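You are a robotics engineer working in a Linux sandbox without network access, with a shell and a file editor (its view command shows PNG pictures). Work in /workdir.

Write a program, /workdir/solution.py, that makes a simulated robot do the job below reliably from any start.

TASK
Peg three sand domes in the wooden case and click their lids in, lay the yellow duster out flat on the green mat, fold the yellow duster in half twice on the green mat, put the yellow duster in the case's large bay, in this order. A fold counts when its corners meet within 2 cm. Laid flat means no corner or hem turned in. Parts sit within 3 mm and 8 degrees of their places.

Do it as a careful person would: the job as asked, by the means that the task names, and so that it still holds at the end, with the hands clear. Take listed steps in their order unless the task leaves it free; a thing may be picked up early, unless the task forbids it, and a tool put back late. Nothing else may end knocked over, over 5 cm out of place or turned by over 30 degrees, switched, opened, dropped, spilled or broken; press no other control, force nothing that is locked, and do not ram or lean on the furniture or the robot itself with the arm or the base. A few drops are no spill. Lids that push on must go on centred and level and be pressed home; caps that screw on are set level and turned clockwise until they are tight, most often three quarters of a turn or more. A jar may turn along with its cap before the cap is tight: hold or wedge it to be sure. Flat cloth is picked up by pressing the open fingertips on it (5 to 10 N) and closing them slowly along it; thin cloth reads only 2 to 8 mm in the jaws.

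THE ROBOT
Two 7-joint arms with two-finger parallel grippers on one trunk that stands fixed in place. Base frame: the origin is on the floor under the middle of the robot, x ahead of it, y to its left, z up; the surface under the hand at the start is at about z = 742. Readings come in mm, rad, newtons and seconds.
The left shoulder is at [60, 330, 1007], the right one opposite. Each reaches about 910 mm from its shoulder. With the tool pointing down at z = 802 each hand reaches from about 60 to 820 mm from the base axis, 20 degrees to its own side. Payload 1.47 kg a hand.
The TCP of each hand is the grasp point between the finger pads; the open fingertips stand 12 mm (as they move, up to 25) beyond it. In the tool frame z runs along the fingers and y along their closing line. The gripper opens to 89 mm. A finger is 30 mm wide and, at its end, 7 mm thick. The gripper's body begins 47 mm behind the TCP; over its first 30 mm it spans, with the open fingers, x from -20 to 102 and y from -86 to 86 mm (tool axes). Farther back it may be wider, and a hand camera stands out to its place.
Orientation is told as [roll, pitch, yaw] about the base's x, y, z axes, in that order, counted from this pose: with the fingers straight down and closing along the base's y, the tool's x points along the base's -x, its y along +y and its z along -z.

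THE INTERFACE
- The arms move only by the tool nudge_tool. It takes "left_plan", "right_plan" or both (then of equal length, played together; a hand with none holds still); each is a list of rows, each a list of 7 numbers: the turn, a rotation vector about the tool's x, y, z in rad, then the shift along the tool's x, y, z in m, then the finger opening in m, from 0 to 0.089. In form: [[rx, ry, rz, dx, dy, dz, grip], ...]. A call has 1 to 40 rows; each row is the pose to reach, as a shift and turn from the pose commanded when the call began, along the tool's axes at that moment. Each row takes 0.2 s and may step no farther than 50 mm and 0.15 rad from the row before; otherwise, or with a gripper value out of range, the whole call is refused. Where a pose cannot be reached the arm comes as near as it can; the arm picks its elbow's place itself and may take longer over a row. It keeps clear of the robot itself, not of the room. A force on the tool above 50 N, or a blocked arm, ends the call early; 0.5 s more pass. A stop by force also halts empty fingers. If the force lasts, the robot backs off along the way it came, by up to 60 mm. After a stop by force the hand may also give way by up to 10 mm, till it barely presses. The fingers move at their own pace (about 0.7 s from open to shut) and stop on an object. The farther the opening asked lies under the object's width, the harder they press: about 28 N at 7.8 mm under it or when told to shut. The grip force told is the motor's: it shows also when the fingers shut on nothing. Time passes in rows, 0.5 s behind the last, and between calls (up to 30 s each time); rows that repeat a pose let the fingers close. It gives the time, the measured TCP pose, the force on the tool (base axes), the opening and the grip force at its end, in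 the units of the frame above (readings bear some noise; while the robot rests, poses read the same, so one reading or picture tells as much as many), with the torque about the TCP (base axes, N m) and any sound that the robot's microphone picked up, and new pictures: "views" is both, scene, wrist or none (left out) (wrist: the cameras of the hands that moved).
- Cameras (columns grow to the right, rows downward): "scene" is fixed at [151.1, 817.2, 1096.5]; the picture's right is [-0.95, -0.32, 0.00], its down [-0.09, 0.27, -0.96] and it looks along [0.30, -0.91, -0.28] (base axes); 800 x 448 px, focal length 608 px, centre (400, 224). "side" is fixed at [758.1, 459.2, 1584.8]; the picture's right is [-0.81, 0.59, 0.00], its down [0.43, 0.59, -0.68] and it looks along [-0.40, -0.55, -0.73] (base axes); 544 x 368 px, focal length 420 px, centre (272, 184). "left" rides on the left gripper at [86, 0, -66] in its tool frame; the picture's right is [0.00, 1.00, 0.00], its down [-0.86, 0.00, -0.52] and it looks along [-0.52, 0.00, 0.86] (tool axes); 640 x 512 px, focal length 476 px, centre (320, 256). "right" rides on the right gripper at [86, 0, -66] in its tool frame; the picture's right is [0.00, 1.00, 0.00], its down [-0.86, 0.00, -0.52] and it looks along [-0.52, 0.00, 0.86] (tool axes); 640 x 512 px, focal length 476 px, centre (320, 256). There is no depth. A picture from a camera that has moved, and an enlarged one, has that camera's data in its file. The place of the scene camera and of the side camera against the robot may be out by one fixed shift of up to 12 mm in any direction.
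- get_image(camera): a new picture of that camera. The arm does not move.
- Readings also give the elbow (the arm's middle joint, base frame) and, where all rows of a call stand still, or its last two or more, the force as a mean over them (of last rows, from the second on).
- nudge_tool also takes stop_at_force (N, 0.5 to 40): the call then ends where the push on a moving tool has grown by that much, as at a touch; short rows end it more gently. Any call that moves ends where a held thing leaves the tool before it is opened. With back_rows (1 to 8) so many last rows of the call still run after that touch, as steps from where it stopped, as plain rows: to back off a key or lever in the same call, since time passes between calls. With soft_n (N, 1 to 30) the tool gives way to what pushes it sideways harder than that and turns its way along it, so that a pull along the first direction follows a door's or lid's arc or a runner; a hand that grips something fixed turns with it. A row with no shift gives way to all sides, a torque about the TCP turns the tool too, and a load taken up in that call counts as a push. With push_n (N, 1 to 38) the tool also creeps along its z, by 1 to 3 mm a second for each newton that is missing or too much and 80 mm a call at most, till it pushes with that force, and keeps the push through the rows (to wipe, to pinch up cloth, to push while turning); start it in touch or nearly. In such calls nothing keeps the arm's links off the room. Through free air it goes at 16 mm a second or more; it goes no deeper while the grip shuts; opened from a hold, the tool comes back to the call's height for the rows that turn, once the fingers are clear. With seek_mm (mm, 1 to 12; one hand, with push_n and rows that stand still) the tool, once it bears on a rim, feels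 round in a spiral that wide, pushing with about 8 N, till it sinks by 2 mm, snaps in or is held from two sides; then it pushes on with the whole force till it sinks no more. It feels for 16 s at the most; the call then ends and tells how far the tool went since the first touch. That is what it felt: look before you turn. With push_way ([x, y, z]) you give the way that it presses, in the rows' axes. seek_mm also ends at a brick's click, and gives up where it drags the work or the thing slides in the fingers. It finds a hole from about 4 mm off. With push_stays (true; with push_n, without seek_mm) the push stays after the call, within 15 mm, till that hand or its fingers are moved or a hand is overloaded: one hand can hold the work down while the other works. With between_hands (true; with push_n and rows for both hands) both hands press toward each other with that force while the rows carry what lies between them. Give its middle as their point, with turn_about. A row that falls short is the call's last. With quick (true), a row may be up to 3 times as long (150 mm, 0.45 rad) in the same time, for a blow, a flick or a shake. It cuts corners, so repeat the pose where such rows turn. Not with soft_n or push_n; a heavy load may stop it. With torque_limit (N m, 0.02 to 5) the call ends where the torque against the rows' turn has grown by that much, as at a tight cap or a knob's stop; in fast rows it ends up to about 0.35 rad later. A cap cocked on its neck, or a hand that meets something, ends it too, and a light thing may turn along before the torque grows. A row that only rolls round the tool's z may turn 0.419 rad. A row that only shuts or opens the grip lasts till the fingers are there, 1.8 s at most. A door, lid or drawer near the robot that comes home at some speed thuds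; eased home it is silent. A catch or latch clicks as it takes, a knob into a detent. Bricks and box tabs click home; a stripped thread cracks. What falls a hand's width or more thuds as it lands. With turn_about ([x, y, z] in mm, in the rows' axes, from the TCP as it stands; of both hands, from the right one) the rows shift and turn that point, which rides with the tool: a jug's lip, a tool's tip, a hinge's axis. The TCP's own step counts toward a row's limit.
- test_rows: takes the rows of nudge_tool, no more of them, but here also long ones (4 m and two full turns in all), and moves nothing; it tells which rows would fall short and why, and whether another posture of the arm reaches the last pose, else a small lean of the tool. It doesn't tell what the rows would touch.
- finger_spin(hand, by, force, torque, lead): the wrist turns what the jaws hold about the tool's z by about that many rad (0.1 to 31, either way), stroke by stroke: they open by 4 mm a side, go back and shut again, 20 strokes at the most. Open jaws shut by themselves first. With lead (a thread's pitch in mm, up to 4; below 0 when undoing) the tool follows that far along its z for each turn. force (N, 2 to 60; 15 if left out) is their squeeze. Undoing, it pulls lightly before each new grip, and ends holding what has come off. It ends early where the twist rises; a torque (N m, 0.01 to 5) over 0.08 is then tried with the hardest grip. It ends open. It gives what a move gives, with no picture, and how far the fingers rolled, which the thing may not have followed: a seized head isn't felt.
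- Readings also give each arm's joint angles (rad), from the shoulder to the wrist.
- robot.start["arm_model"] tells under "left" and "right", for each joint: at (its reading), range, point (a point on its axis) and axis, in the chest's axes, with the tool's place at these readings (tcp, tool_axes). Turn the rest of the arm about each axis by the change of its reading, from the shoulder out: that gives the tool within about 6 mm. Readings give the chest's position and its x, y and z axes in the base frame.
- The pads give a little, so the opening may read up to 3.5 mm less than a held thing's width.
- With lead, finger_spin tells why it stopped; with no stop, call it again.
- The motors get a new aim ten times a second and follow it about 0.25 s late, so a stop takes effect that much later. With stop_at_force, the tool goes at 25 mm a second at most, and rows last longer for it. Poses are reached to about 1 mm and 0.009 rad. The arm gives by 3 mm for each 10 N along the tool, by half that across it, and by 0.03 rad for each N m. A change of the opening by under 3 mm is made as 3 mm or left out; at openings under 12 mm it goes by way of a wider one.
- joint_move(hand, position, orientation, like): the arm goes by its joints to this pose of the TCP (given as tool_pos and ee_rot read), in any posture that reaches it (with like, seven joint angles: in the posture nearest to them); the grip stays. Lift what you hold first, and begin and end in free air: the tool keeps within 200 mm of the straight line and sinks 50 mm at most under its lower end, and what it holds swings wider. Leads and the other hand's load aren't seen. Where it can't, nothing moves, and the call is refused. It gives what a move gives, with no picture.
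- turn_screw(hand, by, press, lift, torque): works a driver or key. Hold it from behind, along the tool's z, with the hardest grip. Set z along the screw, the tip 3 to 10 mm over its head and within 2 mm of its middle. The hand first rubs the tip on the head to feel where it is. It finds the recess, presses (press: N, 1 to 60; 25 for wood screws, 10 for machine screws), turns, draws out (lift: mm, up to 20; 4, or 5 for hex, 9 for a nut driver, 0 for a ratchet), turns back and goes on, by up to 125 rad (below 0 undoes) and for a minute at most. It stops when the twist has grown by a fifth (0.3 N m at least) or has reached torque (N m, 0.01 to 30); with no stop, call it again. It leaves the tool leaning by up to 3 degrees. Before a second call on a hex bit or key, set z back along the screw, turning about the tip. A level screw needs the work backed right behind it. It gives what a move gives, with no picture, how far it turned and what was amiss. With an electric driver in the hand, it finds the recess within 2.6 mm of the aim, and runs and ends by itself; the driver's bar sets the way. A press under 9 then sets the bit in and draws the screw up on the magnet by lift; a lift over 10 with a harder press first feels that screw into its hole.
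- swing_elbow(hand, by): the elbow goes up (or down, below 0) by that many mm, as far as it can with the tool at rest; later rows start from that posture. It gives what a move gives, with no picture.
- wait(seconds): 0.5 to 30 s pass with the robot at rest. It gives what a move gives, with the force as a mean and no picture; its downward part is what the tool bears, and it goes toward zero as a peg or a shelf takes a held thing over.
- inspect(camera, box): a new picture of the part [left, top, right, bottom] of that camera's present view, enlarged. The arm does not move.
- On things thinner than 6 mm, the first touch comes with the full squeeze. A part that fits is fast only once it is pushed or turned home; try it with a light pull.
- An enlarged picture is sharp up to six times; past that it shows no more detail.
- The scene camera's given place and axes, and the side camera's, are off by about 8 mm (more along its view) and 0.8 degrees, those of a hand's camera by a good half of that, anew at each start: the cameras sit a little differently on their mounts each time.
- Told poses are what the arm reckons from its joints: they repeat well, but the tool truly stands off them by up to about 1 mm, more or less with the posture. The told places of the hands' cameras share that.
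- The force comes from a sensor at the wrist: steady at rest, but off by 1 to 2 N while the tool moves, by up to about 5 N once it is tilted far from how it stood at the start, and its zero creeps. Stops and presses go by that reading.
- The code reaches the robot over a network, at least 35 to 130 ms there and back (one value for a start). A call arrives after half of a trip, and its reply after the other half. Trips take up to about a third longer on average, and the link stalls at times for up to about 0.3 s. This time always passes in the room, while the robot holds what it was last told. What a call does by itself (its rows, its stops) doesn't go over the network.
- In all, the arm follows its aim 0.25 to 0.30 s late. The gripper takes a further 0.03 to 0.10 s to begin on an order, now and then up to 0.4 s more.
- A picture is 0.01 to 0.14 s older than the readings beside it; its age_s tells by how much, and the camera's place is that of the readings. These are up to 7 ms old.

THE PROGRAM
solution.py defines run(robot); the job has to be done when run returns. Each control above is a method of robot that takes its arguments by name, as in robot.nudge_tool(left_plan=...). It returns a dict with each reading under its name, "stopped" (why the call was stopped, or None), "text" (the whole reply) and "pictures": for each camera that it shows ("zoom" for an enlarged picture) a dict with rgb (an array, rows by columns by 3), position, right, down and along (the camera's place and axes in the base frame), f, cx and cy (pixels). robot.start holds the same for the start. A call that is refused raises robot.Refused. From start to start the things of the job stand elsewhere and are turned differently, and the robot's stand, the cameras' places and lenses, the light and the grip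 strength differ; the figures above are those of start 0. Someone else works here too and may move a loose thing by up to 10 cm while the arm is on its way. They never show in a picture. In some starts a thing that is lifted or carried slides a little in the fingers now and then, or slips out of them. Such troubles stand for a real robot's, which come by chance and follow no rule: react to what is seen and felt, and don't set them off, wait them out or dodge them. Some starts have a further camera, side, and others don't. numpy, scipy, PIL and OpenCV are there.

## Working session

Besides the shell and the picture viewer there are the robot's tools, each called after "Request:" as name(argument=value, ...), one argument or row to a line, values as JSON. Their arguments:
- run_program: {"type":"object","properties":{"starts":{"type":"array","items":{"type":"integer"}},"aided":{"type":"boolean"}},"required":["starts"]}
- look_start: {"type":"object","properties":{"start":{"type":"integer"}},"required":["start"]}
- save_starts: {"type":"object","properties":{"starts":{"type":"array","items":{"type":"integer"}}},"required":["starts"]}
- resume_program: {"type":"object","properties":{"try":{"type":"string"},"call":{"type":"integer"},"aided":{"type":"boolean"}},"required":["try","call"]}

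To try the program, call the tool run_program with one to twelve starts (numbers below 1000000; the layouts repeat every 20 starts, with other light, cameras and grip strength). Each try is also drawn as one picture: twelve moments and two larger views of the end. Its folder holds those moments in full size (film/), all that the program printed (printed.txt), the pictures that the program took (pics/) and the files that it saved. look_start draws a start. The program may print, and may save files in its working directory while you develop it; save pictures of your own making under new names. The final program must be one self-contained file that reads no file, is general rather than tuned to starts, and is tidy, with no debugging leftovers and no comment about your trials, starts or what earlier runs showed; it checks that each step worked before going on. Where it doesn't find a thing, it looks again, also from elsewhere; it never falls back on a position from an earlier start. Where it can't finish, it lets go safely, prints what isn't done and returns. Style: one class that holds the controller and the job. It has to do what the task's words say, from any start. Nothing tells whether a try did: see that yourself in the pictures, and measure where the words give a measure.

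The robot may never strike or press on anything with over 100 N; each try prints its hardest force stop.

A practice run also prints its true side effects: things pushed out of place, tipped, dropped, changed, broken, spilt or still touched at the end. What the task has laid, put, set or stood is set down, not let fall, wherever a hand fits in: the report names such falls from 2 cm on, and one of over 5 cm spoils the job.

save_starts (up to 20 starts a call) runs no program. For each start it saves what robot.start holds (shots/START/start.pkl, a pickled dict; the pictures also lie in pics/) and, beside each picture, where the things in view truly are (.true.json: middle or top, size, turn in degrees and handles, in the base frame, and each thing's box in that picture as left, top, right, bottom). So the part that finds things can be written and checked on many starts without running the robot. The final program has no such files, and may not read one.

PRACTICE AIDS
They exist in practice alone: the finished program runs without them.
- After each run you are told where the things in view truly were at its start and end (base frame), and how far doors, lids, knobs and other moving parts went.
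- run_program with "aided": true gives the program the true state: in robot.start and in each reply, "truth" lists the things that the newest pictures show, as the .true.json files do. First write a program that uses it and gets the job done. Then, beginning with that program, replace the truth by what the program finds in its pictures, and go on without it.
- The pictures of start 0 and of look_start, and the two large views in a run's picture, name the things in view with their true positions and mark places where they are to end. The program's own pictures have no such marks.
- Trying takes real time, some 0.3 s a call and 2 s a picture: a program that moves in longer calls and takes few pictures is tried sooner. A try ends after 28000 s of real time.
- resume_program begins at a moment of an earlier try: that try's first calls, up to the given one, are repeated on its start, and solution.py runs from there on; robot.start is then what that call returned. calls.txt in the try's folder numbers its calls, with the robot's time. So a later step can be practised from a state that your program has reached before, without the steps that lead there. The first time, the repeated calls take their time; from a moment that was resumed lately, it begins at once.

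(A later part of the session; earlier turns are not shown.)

```bash
cd /workdir; cat src/a_head.py src/a_solid.py src/b_job.py src/b_motion.py src/c_vision.py
```

```text
"""Pegs three domes in the case, clicks their lids in, then flattens, folds and stows the duster.

Lengths are in mm and angles in rad, in the base frame. A hand's attitude is (yaw, lean x, lean y):
the fingers point from straight down towards (lean x, lean y) by that vector's length.
"""
import itertools
import json, time  #dbg
from types import SimpleNamespace

import cv2
import numpy as np
from PIL import Image  #dbg
from scipy.optimize import least_squares
from scipy.spatial.transform import Rotation

HANDS = ('left', 'right')
TABLE = 742.0
DOWN = np.diag([-1.0, 1.0, -1.0])
UP = np.array([0.0, 0.0, 1.0])
CAMERA, CAMERA_TILT = np.array([86.0, 0.0, -66.0]), 0.544
FINGERTIP = np.array([0.0, 0.0, 25.0])
UPPER_ARM, FOREARM = 297.7, 351.2
# Balls that enclose a hand (tool axes), and the radii of those along its arm from the wrist back.
HAND_BALLS = np.array([[0, 0, 5, 22], [0, 0, -60, 48], [80, 0, -70, 34], [0, 0, -125, 48], [0, 0, -190, 50],
                       [0, 0, -247, 62]], float)
RADII = np.r_[HAND_BALLS[:, 3], 75, 60, 65, 90, 65]
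HAND_EDGES = np.array([[102, 28, -47], [102, -28, -47], [104, 0, -80], [-20, 62, -47], [-20, -62, -47],
                       [20, 62, -47], [20, -62, -47], [-45, 0, -95]], float)
# Points on a finger: across it, outward from its pad, and back from its tip.
FINGER = np.array([(x, y, z) for x in np.linspace(-14.5, 14.5, 7) for y, z in (
    (0, 0), (3.5, 0), (7, 0), (7, 4), (7, 8), (7, 12), (12, 17), (12, 21), (20, 26), (20, 34), (20, 45),
    (0, 6), (0, 12), (0, 18), (0, 24))])
LEANS = np.array([v for v in itertools.product(np.arange(-20, 21) * 0.05, repeat=2) if np.hypot(*v) < 1.03])

GRID = 50.0
CASE_HALF, BOARD_HALF = np.array([152.0, 115.0]), np.array([100.0, 55.0])
CASE_FLOOR, CASE_TOP, BOARD_TOP, PEG_TOP = TABLE + 6, TABLE + 24, TABLE + 8, TABLE + 13.3
BAY_OFFSET, BAY_HALF, PEG_OFFSET, PEG_BAY_HALF = 37.0, 109.0, -112.2, 33.8
PEG_ROW = (-68.5, 0.0, 68.5)
DUSTER = np.array([312.0, 330.0])
SIDE = DUSTER.mean()


class Trouble(Exception):
    """A step did not go as planned."""


def unit(v):
    v = np.asarray(v, float)
    return v / np.maximum(np.linalg.norm(v, axis=-1, keepdims=True), 1e-9)


def norm(v):
    return np.linalg.norm(v, axis=-1)


def wrap(angle, period=2 * np.pi):
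    return (angle + period / 2) % period - period / 2


def heading(angle):
    return np.array([np.cos(angle), np.sin(angle)])


def bearing(v):
    return np.arctan2(v[..., 1], v[..., 0])


def perp(v):
    return np.array([-v[1], v[0]])


def cross(a, b):
    return a[..., 0] * b[..., 1] - a[..., 1] * b[..., 0]


def at(xy, z):
    return np.array([xy[0], xy[1], z], float)


def local(xy, pose):
    """Places in the axes of a pose (x, y, angle) on the table."""
    ahead = heading(pose[2])
    return (np.asarray(xy)[..., :2] - pose[:2]) @ np.stack([ahead, perp(ahead)], 1)


def placed(xy, pose):
    ahead = heading(pose[2])
    return pose[:2] + np.asarray(xy) @ np.stack([ahead, perp(ahead)])


def outside(*beyond):
    """The distance from a block, given how far a point lies beyond each pair of its faces; negative within."""
    beyond = np.stack(np.broadcast_arrays(*beyond), -1)
    return norm(np.maximum(beyond, 0)) + np.minimum(beyond.max(-1), 0)


def tip_length(opening):
    """How far the fingertips stand beyond the TCP."""
    return FINGERTIP[2] - 13 * (opening / 89) ** 2.5


def finger_points(opening):
    return np.concatenate([FINGER * [1, side, -1] + [0, side * opening / 2, tip_length(opening)] for side in (1, -1)])


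def axes_of(attitude):
    """The tool's axes (columns) for one attitude or an array of them."""
    o = np.asarray(attitude, float)
    zero = np.zeros_like(o[..., 0])
    lean = Rotation.from_rotvec(np.stack([o[..., 2], -o[..., 1], zero], -1))
    return (lean * Rotation.from_rotvec(np.stack([zero, zero, o[..., 0]], -1))).as_matrix() @ DOWN


def attitude_of(axes, yaw_near):
    lean = unit(axes[:2, 2]) * np.arccos(np.clip(-axes[2, 2], -1, 1))
    upright = Rotation.from_rotvec([-lean[1], lean[0], 0]).as_matrix() @ axes
    return np.array([yaw_near + wrap(bearing(-upright[:2, 0]) - yaw_near), *lean])


def angle_between(axes_a, axes_b):
    return Rotation.from_matrix(axes_a.T @ axes_b).magnitude()


def project(pic, points):
    d = np.asarray(points, float) - pic['position']
    depth = np.maximum(d @ pic['along'], 1e-3)
    return np.stack([pic['cx'] + pic['f'] * (d @ pic['right']) / depth,
                     pic['cy'] + pic['f'] * (d @ pic['down']) / depth], -1)


def rays(pic, pixels):
    uv = np.asarray(pixels, float)
    return pic['along'] + ((uv[..., :1] - pic['cx']) * pic['right'] + (uv[..., 1:] - pic['cy']) * pic['down']) / pic['f']


def on_plane(pic, pixels, z):
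    d = rays(pic, pixels)
    return pic['position'] + d * (z - pic['position'][2]) / d[..., 2:]


def sphere_points(count):
    k = np.arange(count) + 0.5
    z = 1 - 2 * k / count
    return np.c_[np.sqrt(1 - z * z)[:, None] * heading(2.39996 * k).T, z]


def turned(kind, parts, rings, step, **handling):
    """A turned thing: convex parts as (radius, height) from its middle, its creases, and the spacing of the points
    that stand for its edges. For handling: its width in the jaws, their opening round it, how far below its middle
    the fingertips may go (best first), how far the hand may lean to put it in, and the height of its middle once
    it is in its place."""
    return SimpleNamespace(kind=kind, parts=[np.array(p, float) for p in parts], rings=rings, step=step, outlines={},
                           radius=max(r for p in parts for r, _ in p), foot=-parts[0][0][1], **handling)


LID = turned('lid', [[(5.6, -6.75), (5.6, -0.25)], [(7.3, -0.25), (7.3, 0.3)], [(6.1, 0.3), (6.1, 1.6), (5.7, 2.4), (4.2, 3.1)]],
             [(5.6, -6.75), (7.3, -0.25), (7.3, 0.3), (6.1, 0.3)], 0.8,
             width=14.4, opening=22, depths=(3.7,), slant=0.23, seat=CASE_FLOOR + 36.3)
DOME = turned('dome', [[(22.6, -18), (22.4, -17), (20.5, -13.5)],
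                       [(20.5, -13.5), (20.5, -3), (20.3, 1), (19.6, 5), (18.3, 9), (15.8, 13), (12.2, 16), (9, 18)]],
              [(8.3, 18), (6.35, 18)], 1.8, width=40.8, opening=52, depths=(9, 7, 5), slant=0.55, seat=CASE_FLOOR + 18)
PEG = turned('peg', [[(12.2, -7), (12.2, -0.6), (11.6, 0)]], [(11.6, 0)], 1.5)
AXES = sphere_points(360)
LID_HANDLE = 6.4


class Job:
    """The controller of both arms and the job that it does."""

    def __init__(self, robot):
        self.robot = robot
        self.reply = robot.start
        model = self.reply['arm_model']
        self.shoulder = {h: np.add(self.reply['chest position'], model[h]['point'][0]) for h in HANDS}
        self.sense = {h: np.sign(model[h]['axis'][0][2]) for h in HANDS}
        self.links = {h: SimpleNamespace(**{k: np.array(v, float) for k, v in model[h].items()}) for h in HANDS}
        self.place, self.attitude, self.grip = {}, {}, {}
        for h in HANDS:
            self.sync(h, rewind=True)
            self.grip[h] = 0.0 if self.read(h, 'finger_force') > 3 else min(89.0, float(self.read(h, 'width')))
        self.wall = self.shoulder['right'][1] - 160
        self.mounts, self.lenses = {h: np.zeros(6) for h in HANDS}, {}
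        self.mat, self.near_x, self.left_y, self.case, self.board = None, None, None, None, None
        self.free, self.loose, self.mistaken, self.held = None, {}, [], None
        self.pegged, self.lidded = [None] * 3, [None] * 3
        self.snaps, self.board_pushes = 0, 0
        self.random = np.random.default_rng(0)
        self.truth, self.shots, self.t0, self.mode = robot.start.get('truth'), 0, time.time(), {}  #dbg

    # ------------------------------------------------------------------ the arms' geometry

    def read(self, hand, name):
        return np.array(self.reply[f'{hand}_{name}'], float)

    def easy_yaw(self, hand, place):
        """The yaw that leaves the last joint in the middle of its range."""
        return bearing(np.asarray(place)[:2] - self.shoulder[hand][:2]) - np.pi

    def arm(self, hand, places, attitudes):
        """Where the arm lies for an array of tool poses, with its elbow up."""
        shoulder, axes = self.shoulder[hand], axes_of(attitudes)
        z = axes[..., 2]
        hand_balls = places[:, None] + HAND_BALLS[:, :3] @ axes.transpose(0, 2, 1)
        flange = hand_balls[:, -1]
        offset = unit((flange - shoulder) * [1, 1, 0])
        for _ in range(3):
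            offset = unit(offset - z * (offset * z).sum(1, keepdims=True))
            wrist = flange - 76 * offset
            span, out = norm(wrist - shoulder), unit((wrist - shoulder) * [1, 1, 0])
            rise = np.arcsin((wrist - shoulder)[:, 2] / span) + np.arccos(
                np.clip((UPPER_ARM ** 2 + span ** 2 - FOREARM ** 2) / (2 * UPPER_ARM * span), -1, 1))
            elbow = shoulder + UPPER_ARM * (out * np.cos(rise)[:, None] + UP * np.sin(rise)[:, None])
            dip = np.arctan2((wrist - elbow)[:, 2], ((wrist - elbow) * out).sum(1)) - 0.222
            forearm = out * np.cos(dip)[:, None] + UP * np.sin(dip)[:, None]
            bend = np.arctan2((z * out).sum(1) * np.sin(dip) - z[:, 2] * np.cos(dip), (z * forearm).sum(1))
            offset = np.where(bend[:, None] > 0.15, forearm, out)
        offset = unit(flange - wrist)
        guess = bearing(places - shoulder) - np.pi - attitudes[:, 0]
        roll = guess + wrap(np.arctan2(-(offset * axes[..., 1]).sum(1), (offset * axes[..., 0]).sum(1)) - guess)
        links = [wrist, (2 * wrist + elbow) / 3, (wrist + 2 * elbow) / 3, elbow, (elbow + shoulder) / 2]
        return SimpleNamespace(axes=axes, balls=np.concatenate([hand_balls, np.stack(links, 1)], 1), wrist=wrist,
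                               elbow=elbow, out=out, span=span, bend=bend, roll=roll)

    def wall_shortfall(self, hand, arm):
        """By how much the arm comes too near the wall beside the table."""
        ahead = ((arm.elbow - self.shoulder[hand]) * arm.out).sum(1)
        swung = self.shoulder[hand][1] + 0.6 * np.minimum(ahead - 52, 0) + 52 * arm.out[:, 1]
        nearest = np.min([(arm.balls[:, :6, 1] - RADII[:6]).min(1) - 25, arm.wrist[:, 1] - 152,
                          np.minimum(arm.elbow[:, 1], swung) - 152], 0)
        return np.maximum(self.wall - nearest, 0)

    def misfit(self, hand, places, attitudes, nearest=190):
        """Zero for tool poses that the arm reaches clear of the room, with its wrist no nearer than that to its
        shoulder; else about the mm that it lacks."""
        arm = self.arm(hand, places, attitudes)
        edges = places[:, None] + HAND_EDGES @ arm.axes.transpose(0, 2, 1)
        lacks = [arm.span - 625, nearest - arm.span, 100 * (0.25 - arm.bend), 100 * (abs(arm.roll) - 2.8),
                 (self.ground(edges, 15) + 8 - edges[..., 2]).max(1),
                 (self.ground(arm.balls[:, 3:7], 40) + 8 + RADII[3:7] - arm.balls[:, 3:7, 2]).max(1)]
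        return np.maximum(lacks, 0).sum(0) + self.wall_shortfall(hand, arm)

    def ground(self, xy, margin):
        """The height of what stands at these places: the mat, the case's rim or its domes."""
        if self.case is None:
            return np.full(xy.shape[:-1], TABLE)
        xy = local(xy, self.case)
        inside = (abs(xy) < CASE_HALF + margin).all(-1)
        domes = (abs(xy - [PEG_OFFSET, 0]) < np.array([21, 91]) + margin).all(-1)
        return np.where(domes, 792.0, np.where(inside, CASE_TOP, TABLE))

    def best_pose(self, hand, tip, yaw, lean=(0, 0), leans=LEANS, flat=True):
        """The pose that fits and leans most nearly as asked, with the fingertips (flat: their lowest edge) at tip."""
        for options in (np.array([lean], float), leans):
            attitudes = np.c_[np.full(len(options), yaw), options]
            axes = axes_of(attitudes)
            places = tip - axes @ FINGERTIP + flat * UP * (15 * abs(axes[:, 2, :1]) + 5 * abs(axes[:, 2, 1:2]))
            lack = self.misfit(hand, places, attitudes)
            cost = norm(options - lean) + 0.1 * lack
            k = np.argmin(cost)
            if lack[k] == 0:
                break
        return SimpleNamespace(place=places[k], attitude=attitudes[k], lack=lack[k], cost=cost[k])

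    def arms_gap(self, left, right):
        a, b = (self.arm(h, p.place[None], p.attitude[None]).balls[0] for h, p in zip(HANDS, (left, right)))
        return (norm(a[:, None] - b) - RADII[:, None] - RADII).min()

    def chain(self, hand, joints):
        """The TCP, the tool's axes, the elbow and the Jacobian for an array of joint angles."""
        links = self.links[hand]
        turn, shift = np.tile(np.eye(3), (len(joints), 1, 1)), self.shoulder[hand] - links.point[0]
        points, axes = [], []
        for point, axis, change in zip(links.point, unit(links.axis), (joints - links.at).T):
            points.append(turn @ point + shift)
            axes.append(turn @ axis)
            turn = turn @ Rotation.from_rotvec(np.outer(change, axis)).as_matrix()
            shift = points[-1] - turn @ point
        tcp = turn @ links.tcp + shift
        jacobian = np.concatenate([np.cross(axes, tcp - points) / 1000, axes], 2).transpose(1, 2, 0)
        return tcp, turn @ links.tool_axes.T, points[3], jacobian

    def reach(self, hand, joints, place, axes):
        """The joint angles and the elbow with which an arm reaches a pose nearby; like the arm, it changes them least."""
        for _ in range(2):
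            tcp, tool, elbow, jacobian = self.chain(hand, joints)
            error = np.c_[(place - tcp) / 1000, Rotation.from_matrix(axes @ tool.transpose(0, 2, 1)).as_rotvec()]
            inverse = jacobian.transpose(0, 2, 1) @ np.linalg.inv(jacobian @ jacobian.transpose(0, 2, 1) + 1e-5 * np.eye(6))
            joints = joints + (inverse @ error[..., None])[..., 0]
        return joints, elbow

    def elbow_room(self, hand, joints, way):
        """How far each of these postures keeps the elbow off the wall and high up, and the joints off their limits,
        while the hand follows the way."""
        room, (low, high) = np.full(len(joints), np.inf), self.links[hand].range.T
        for (a, u), (b, v) in zip([(self.place[hand], self.attitude[hand])] + way, way):
            for s in np.linspace(0, 1, 2 + int(norm(b - a) / 30 + norm(v - u) / 0.15))[1:]:
                joints, elbow = self.reach(hand, joints, a + s * (b - a), axes_of(u + s * (v - u)))
                room = np.min([room, elbow[:, 1] - self.wall - 140, elbow[:, 2] - TABLE - 220, abs(elbow[:, 1]) - 60,
                               15 + 100 * np.minimum(joints - low, high - joints).min(1)], 0)
        return room

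    # ------------------------------------------------------------------ motion

    def mind_elbow(self, hand, way):
        """Swivels an arm about its resting hand where the posture that it has leaves too little room on that way."""
        place, axes = self.place[hand], axes_of(self.attitude[hand])
        postures = [self.read(hand, 'joint angles')[None]]
        if self.elbow_room(hand, postures[0], way)[0] > 18:
< truncated lines 310-330 >
...    if rewind:
            yaw = self.easy_yaw(hand, self.place[hand]) - self.sense[hand] * self.read(hand, 'joint angles')[6]
        else:
            yaw = self.attitude[hand][0]
        self.attitude[hand] = attitude_of(self.tool_axes(hand), yaw)

    def tool_axes(self, hand):
        return Rotation.from_euler('xyz', self.read(hand, 'ee_rot')).as_matrix() @ DOWN

    def fingertip(self, hand):
        return self.place[hand] + axes_of(self.attitude[hand]) @ FINGERTIP

    def play(self, ways, step=45.0, hold=0, **options):
        """Takes the hands through their waypoints (place, attitude, opening; None keeps a value) together."""
        turn = 0.13
        if options.get('quick'):
            step, turn = 90.0, 0.33
        now = {h: (self.place[h], self.attitude[h], self.grip[h]) for h in ways}
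        poses = {h: [] for h in ways}
        for points in zip(*ways.values()):
            goal = {h: [old if new is None else np.array(new, float) for old, new in zip(now[h], point)]
                    for h, point in zip(ways, points)}
            rows = max(1, *(int(np.ceil(max(norm(goal[h][0] - now[h][0]) / step,
                                            1.08 * norm(goal[h][1] - now[h][1]) / turn))) for h in ways))
            for h, s in itertools.product(ways, np.arange(1, rows + 1) / rows):
                poses[h].append((now[h][0] + s * (goal[h][0] - now[h][0]), now[h][1] + s * (goal[h][1] - now[h][1]),
                                 float(goal[h][2])))
            now = goal
        for h in ways:
            poses[h] += poses[h][-1:] * hold
        for first in range(0, max(map(len, poses.values())), 40):
            self.nudge({h: poses[h][first:first + 40] for h in ways}, options)
            if self.reply['stopped']:
                if 'stop_at_force' in options:
                    return
                raise Trouble(self.reply['stopped'])

    def nudge(self, poses, options):
        plans = {}
        for h, rows in poses.items():
            back = axes_of(self.attitude[h]).T
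            plans[h + '_plan'] = [[*map(float, Rotation.from_matrix(back @ axes_of(o)).as_rotvec()),
                                   *map(float, back @ (p - self.place[h]) / 1000), g / 1000] for p, o, g in rows]
        self.reply = self.robot.nudge_tool(**plans, **options)
        self.watch()  #dbg
        self.snaps += any(line.startswith('heard') and 'snap' in line for line in self.reply['text'].split('\n'))
        worst = 0
        for h, rows in poses.items():
            self.place[h], self.attitude[h], self.grip[h] = rows[-1]
            off = norm(self.place[h] - self.read(h, 'tool_pos'))
            turned = angle_between(axes_of(self.attitude[h]), self.tool_axes(h))
            felt = self.reply['stopped'] or 'push_n' in options
            if felt or off > 1.5 or turned > 0.02:
                if not felt and (off > 6 or turned > 0.03): self.log('short', h, round(off, 1), round(turned, 3), self.notes())  #dbg
                self.sync(h)
            else:
                self.place[h] = 0.65 * self.place[h] + 0.35 * self.read(h, 'tool_pos')
            worst = max(worst, 0 if felt else off + 100 * turned)
        if worst > 30:
            raise Trouble('a hand fell short of its aim')

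    def shift(self, hands, by, grip=None, **options):
        self.play({h: [(self.place[h] + by, None, grip)] for h in hands}, **options)

    def free_pose(self, hand, place, attitude):
        """The pose, or one near it that fits: leant about the fingertips, and moved off the wall if need be."""
        pose = self.best_pose(hand, place + axes_of(attitude) @ FINGERTIP, attitude[0], attitude[1:], flat=False)
        aside = self.wall_shortfall(hand, self.arm(hand, pose.place[None], pose.attitude[None]))[0]
        return pose.place + [aside, aside, 0], pose.attitude

    def travel(self, goals, height=0.0):
        """Brings hands to (place, attitude, opening) through free air, no lower than height on the way."""
        ways = {}
        for h, (place, attitude, grip) in goals.items():
            start, end = (at(p, max(p[2], height)) for p in (self.place[h], place))
            ways[h] = [(*self.free_pose(h, start + s * (end - start), self.attitude[h] + s * (attitude - self.attitude[h])),
                        grip if s else None) for s in np.linspace(0, 1, 5)] + [(place, attitude, grip)]
        if all(place[2] >= height for place, _, _ in goals.values()):
            ways = {h: way[:-2] + way[-1:] for h, way in ways.items()}
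        if all(self.place[h][2] >= height for h in goals):
            ways = {h: way[1:] for h, way in ways.items()}
        for h, way in ways.items():
            self.mind_elbow(h, [pose[:2] for pose in way])
        self.play(ways, quick=True, hold=1)

    def move_joints(self, hand, place, axes, like):
        self.reply = self.robot.joint_move(hand=hand, position=place.tolist(), like=[float(q) for q in like],
                                           orientation=Rotation.from_matrix(axes @ DOWN).as_euler('xyz').tolist())
        self.watch()  #dbg
        self.sync(hand, rewind=True)
        if self.reply['stopped']:
            raise Trouble(self.reply['stopped'])

    def posture(self, hand, place, attitude):
        """Goes to a pose by the joints, ending with the elbow up and the shoulder half turned."""
        arm = self.arm(hand, place[None], attitude[None])
        way, sense = bearing(arm.out[0]), self.sense[hand]
        first = 0.5 * way + 0.1 if hand == 'right' else way
        self.move_joints(hand, place, axes_of(attitude), [sense * first, 0, sense * (way - first), 2, 0, 1.2, sense * arm.roll[0]])

    def tidy_arm(self, hand):
        """Brings an elbow that has strayed sideways or down back up."""
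        place, attitude = self.place[hand], self.attitude[hand]
        strayed = norm(self.read(hand, 'elbow') - self.arm(hand, place[None], attitude[None]).elbow[0])
        if strayed > 90 or abs(self.read(hand, 'joint angles')[0]) > 1.4:
            self.posture(hand, place, attitude)

    def open_wide(self, hand):
        if self.read(hand, 'width') < 87:
            self.shift([hand], 0, grip=89, hold=2)

    def view_pose(self, hand, aim, distance, yaw, tilt=0.0):
        """The pose that fits and has the camera look at aim from that far, as nearly as it can from straight above
        (or tilted by so much, with the tool more upright)."""
        lean = (tilt - CAMERA_TILT) * heading(yaw)
        attitudes = np.c_[np.full(len(LEANS) + 1, yaw), np.r_[[lean], LEANS]]
        axes = axes_of(attitudes)
        places = aim - axes @ (CAMERA + distance * np.array([-np.sin(CAMERA_TILT), 0, np.cos(CAMERA_TILT)]))
        k = np.argmin(norm(attitudes[:, 1:] - lean) + 0.1 * self.misfit(hand, places, attitudes))
        return places[k], attitudes[k]

    # ------------------------------------------------------------------ pictures

    def picture(self, hand, name=None, box=None):
        """A picture of a hand's camera, or an enlarged part of it, with the camera's true place."""
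        if box is None:
            reply = self.robot.get_image(camera=hand)
            self.truth = reply.get('truth', self.truth)  #dbg
            told = reply['pictures'][hand]
        else:
            told = self.robot.inspect(camera=hand, box=box)['pictures']['zoom']
        pic = {k: np.array(told[k], float) for k in ('position', 'right', 'down', 'along', 'f')}
        pic.update(rgb=np.asarray(told['rgb']), cx=told['cx'] - 0.5, cy=told['cy'] - 0.5, hand=hand)
        if box is None:
            self.lenses[hand] = pic['f'], pic['cx'], pic['cy'], *pic['rgb'].shape[1::-1]
        pic = self.mounted(pic, self.mounts[hand])
        if name: self.keep(pic, name + '_' + hand)  #dbg
        return pic

    def zoom(self, hand, aim, half, name=None):
        """An enlarged picture of all that lies within half of aim."""
        f, cx, cy, width, height = self.lenses[hand]
        x, y, z = (aim - self.read(hand, 'tool_pos')) @ self.tool_axes(hand) - CAMERA
        down, along = -x * np.cos(CAMERA_TILT) - z * np.sin(CAMERA_TILT), z * np.cos(CAMERA_TILT) - x * np.sin(CAMERA_TILT)
        size = np.minimum(np.array([1.25, 1]) * half * f / along, [width / 2, height / 2])
        middle = np.clip([cx + f * y / along, cy + f * down / along], size, [width, height] - size)
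        return self.picture(hand, name, [int(v) for v in (*(middle - size), *(middle + size))])

    @staticmethod
    def mounted(pic, error):
        """The picture with its camera shifted (mm) and turned (mrad) along the camera's own axes."""
        axes = np.stack([pic['right'], pic['down'], pic['along']], 1)
        right, down, along = (axes @ Rotation.from_rotvec(error[3:] / 1000).as_matrix()).T
        return dict(pic, position=pic['position'] + axes @ error[:3], right=right, down=down, along=along)

    @staticmethod
    def tints(pic, blur=1.0):
        """How much redder and bluer than the mat each pixel is, and its log brightness against the mat's."""
        log = np.log(cv2.GaussianBlur(pic['rgb'].astype(np.float32), (0, 0), blur) + 3)
        red, blue = log[..., 0] - log[..., 1], log[..., 2] - log[..., 1]
        lit = log[..., 1] > np.log(35)
        mat = lit & (red < np.percentile(red[lit], 4) + 0.12)
        return red - np.median(red[mat]), blue - np.median(blue[mat]), log[..., 1] - np.median(log[..., 1][mat])

    def duster_mask(self, pic):
        red, blue, _ = self.tints(pic)
        yellow = ((blue < -0.33) & (red > 0.25) & (red < 0.62 - 0.08 * blue)).astype(np.uint8)
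        count, labels = cv2.connectedComponents(cv2.morphologyEx(yellow, cv2.MORPH_OPEN, np.ones((6, 6), np.uint8)))
        deep = np.bincount(labels[(blue < -0.65) & (labels > 0)], minlength=count)
        if deep.max() < 300:
            return None
        mask = (labels == deep.argmax()).astype(np.uint8)
        rim = yellow | ((blue < -0.08) & (red > 0.42) & (red < 0.6))
        for _ in range(7):
            mask = cv2.dilate(mask, np.ones((3, 3), np.uint8)) & rim
        return cv2.morphologyEx(mask, cv2.MORPH_CLOSE, np.ones((3, 3), np.uint8))

    def duster_shape(self, pic, z=TABLE + 2):
        """The duster's outline seen from above, in steps of 2 mm anticlockwise, with its tips."""
        mask = self.duster_mask(pic)
        if mask is None:
            return None
        pixels = max(cv2.findContours(mask, cv2.RETR_EXTERNAL, cv2.CHAIN_APPROX_NONE)[0], key=cv2.contourArea)[:, 0]
        points = on_plane(pic, pixels, z)[:, :2]
        points = sum(np.roll(points, k, 0) for k in (-1, 0, 1)) / 3
        area = cv2.contourArea(points.astype(np.float32), True)
        ring = np.r_[points, points[:1]][::1 if area > 0 else -1]
        run = np.r_[0, np.cumsum(norm(np.diff(ring, axis=0)))]
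        line = np.stack([np.interp(np.arange(0, run[-1] - 1, 2.0), run, ring[:, k]) for k in (0, 1)], 1)
        cut = ~self.in_view(pic, pixels)
        return SimpleNamespace(line=line, area=abs(area), centre=line.mean(0), tips=self.tips(line),
                               cut=points[cut].mean(0) if cut.sum() > 3 else None)

    @staticmethod
    def in_view(pic, pixels):
        """Which pixels of a hand camera lie clear of the picture's border and of the open fingers."""
        height, width = pic['rgb'].shape[:2]
        u, v = pixels[..., 0], pixels[..., 1]
        x, y = abs(u - pic['cx']) / pic['f'], (v - pic['cy']) / pic['f']
        return (u > 1) & (v > 1) & (u < width - 2) & (v < height - 2) & ~((y > 0.225) & (x > np.maximum(0.46 - 0.35 * (y - 0.225), 0.39)))

    @staticmethod
    def tips(line):
        """The outline's sharp bends, each with its two straight edges and how well it passes for a real corner."""
        count = len(line)
        before, after = np.roll(line, 14, 0) - line, np.roll(line, -14, 0) - line
        angles = np.arctan2(cross(after, before), (before * after).sum(1)) % (2 * np.pi)
        least = np.min([np.roll(angles, k) for k in range(-8, 9)], 0)
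        found = []
        for i in np.flatnonzero((angles < 2.4) & (angles <= least)):
            edges = []
            for way in (1, -1):
                points = line[(i + way * np.arange(3, min(170, count // 2))) % count]
                n = 8
                while n < len(points) and abs(cross(points[:n] - points[0], unit(points[n] - points[0]))).max() < 2.5 + 0.02 * n:
                    n += 1
                near = points[:max(8, min(n - 4, 35))]
                along = np.linalg.svd(near - near.mean(0))[2][0]
                edges.append(SimpleNamespace(through=near.mean(0), length=2.0 * n + 4, points=points,
                                             along=along * np.sign(along @ (near[-1] - near[0]))))
            a, b = edges
            angle = np.arctan2(cross(a.along, b.along), a.along @ b.along) % (2 * np.pi)
            corner = line[i]
            if abs(angle - np.pi / 2) < 0.7:
                corner = a.through + a.along * cross(b.through - a.through, b.along) / cross(a.along, b.along)
            blunt = norm(line - corner).min()
            real = (np.exp(-((angle - np.pi / 2) / 0.22) ** 2 - (max(blunt - 3, 0) / 4) ** 2)
                    * min(1, min(a.length, b.length) / 60))
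            found.append(SimpleNamespace(index=i, point=line[i], corner=corner, angle=angles[i], edges=edges, real=real,
                                         blunt=blunt, inward=unit(unit(before[i]) + unit(after[i]))))
        return found

    def square_of(self, shape):
        """The four-sided figure that the outline follows: its corners, and how far the outline leaves it."""
        corners = cv2.boxPoints(cv2.minAreaRect(shape.line.astype(np.float32))).astype(float)
        corners = corners[::1 if cross(corners[1] - corners[0], corners[2] - corners[1]) > 0 else -1]
        for _ in range(2):
            along = unit(np.roll(corners, -1, 0) - corners)
            inside = cross(along, shape.line[:, None] - corners)
            sides = []
            for k in range(4):
                points = shape.line[abs(inside).argmin(1) == k]
                if len(points) < 20:
                    return None
                x = cv2.fitLine(points.astype(np.float32), cv2.DIST_HUBER, 0, 0.01, 0.01)[:, 0].astype(float)
                sides.append((x[2:], x[:2]))
            if any(abs(cross(sides[k - 1][1], sides[k][1])) < 0.5 for k in range(4)):
                return None
            corners = np.array([p + u * cross(q - p, v) / cross(u, v) for (p, u), (q, v) in zip(sides, np.roll(sides, 1, 0))])
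        inside = cross(unit(np.roll(corners, -1, 0) - corners), shape.line[:, None] - corners)
        return SimpleNamespace(corners=corners, centre=corners.mean(0), sides=norm(np.roll(corners, -1, 0) - corners),
                               wavy=abs(inside).min(1).max(), blunt=norm(shape.line[:, None] - corners).min(0),
                               skew=abs(norm(corners[0] - corners[2]) - norm(corners[1] - corners[3])))
```

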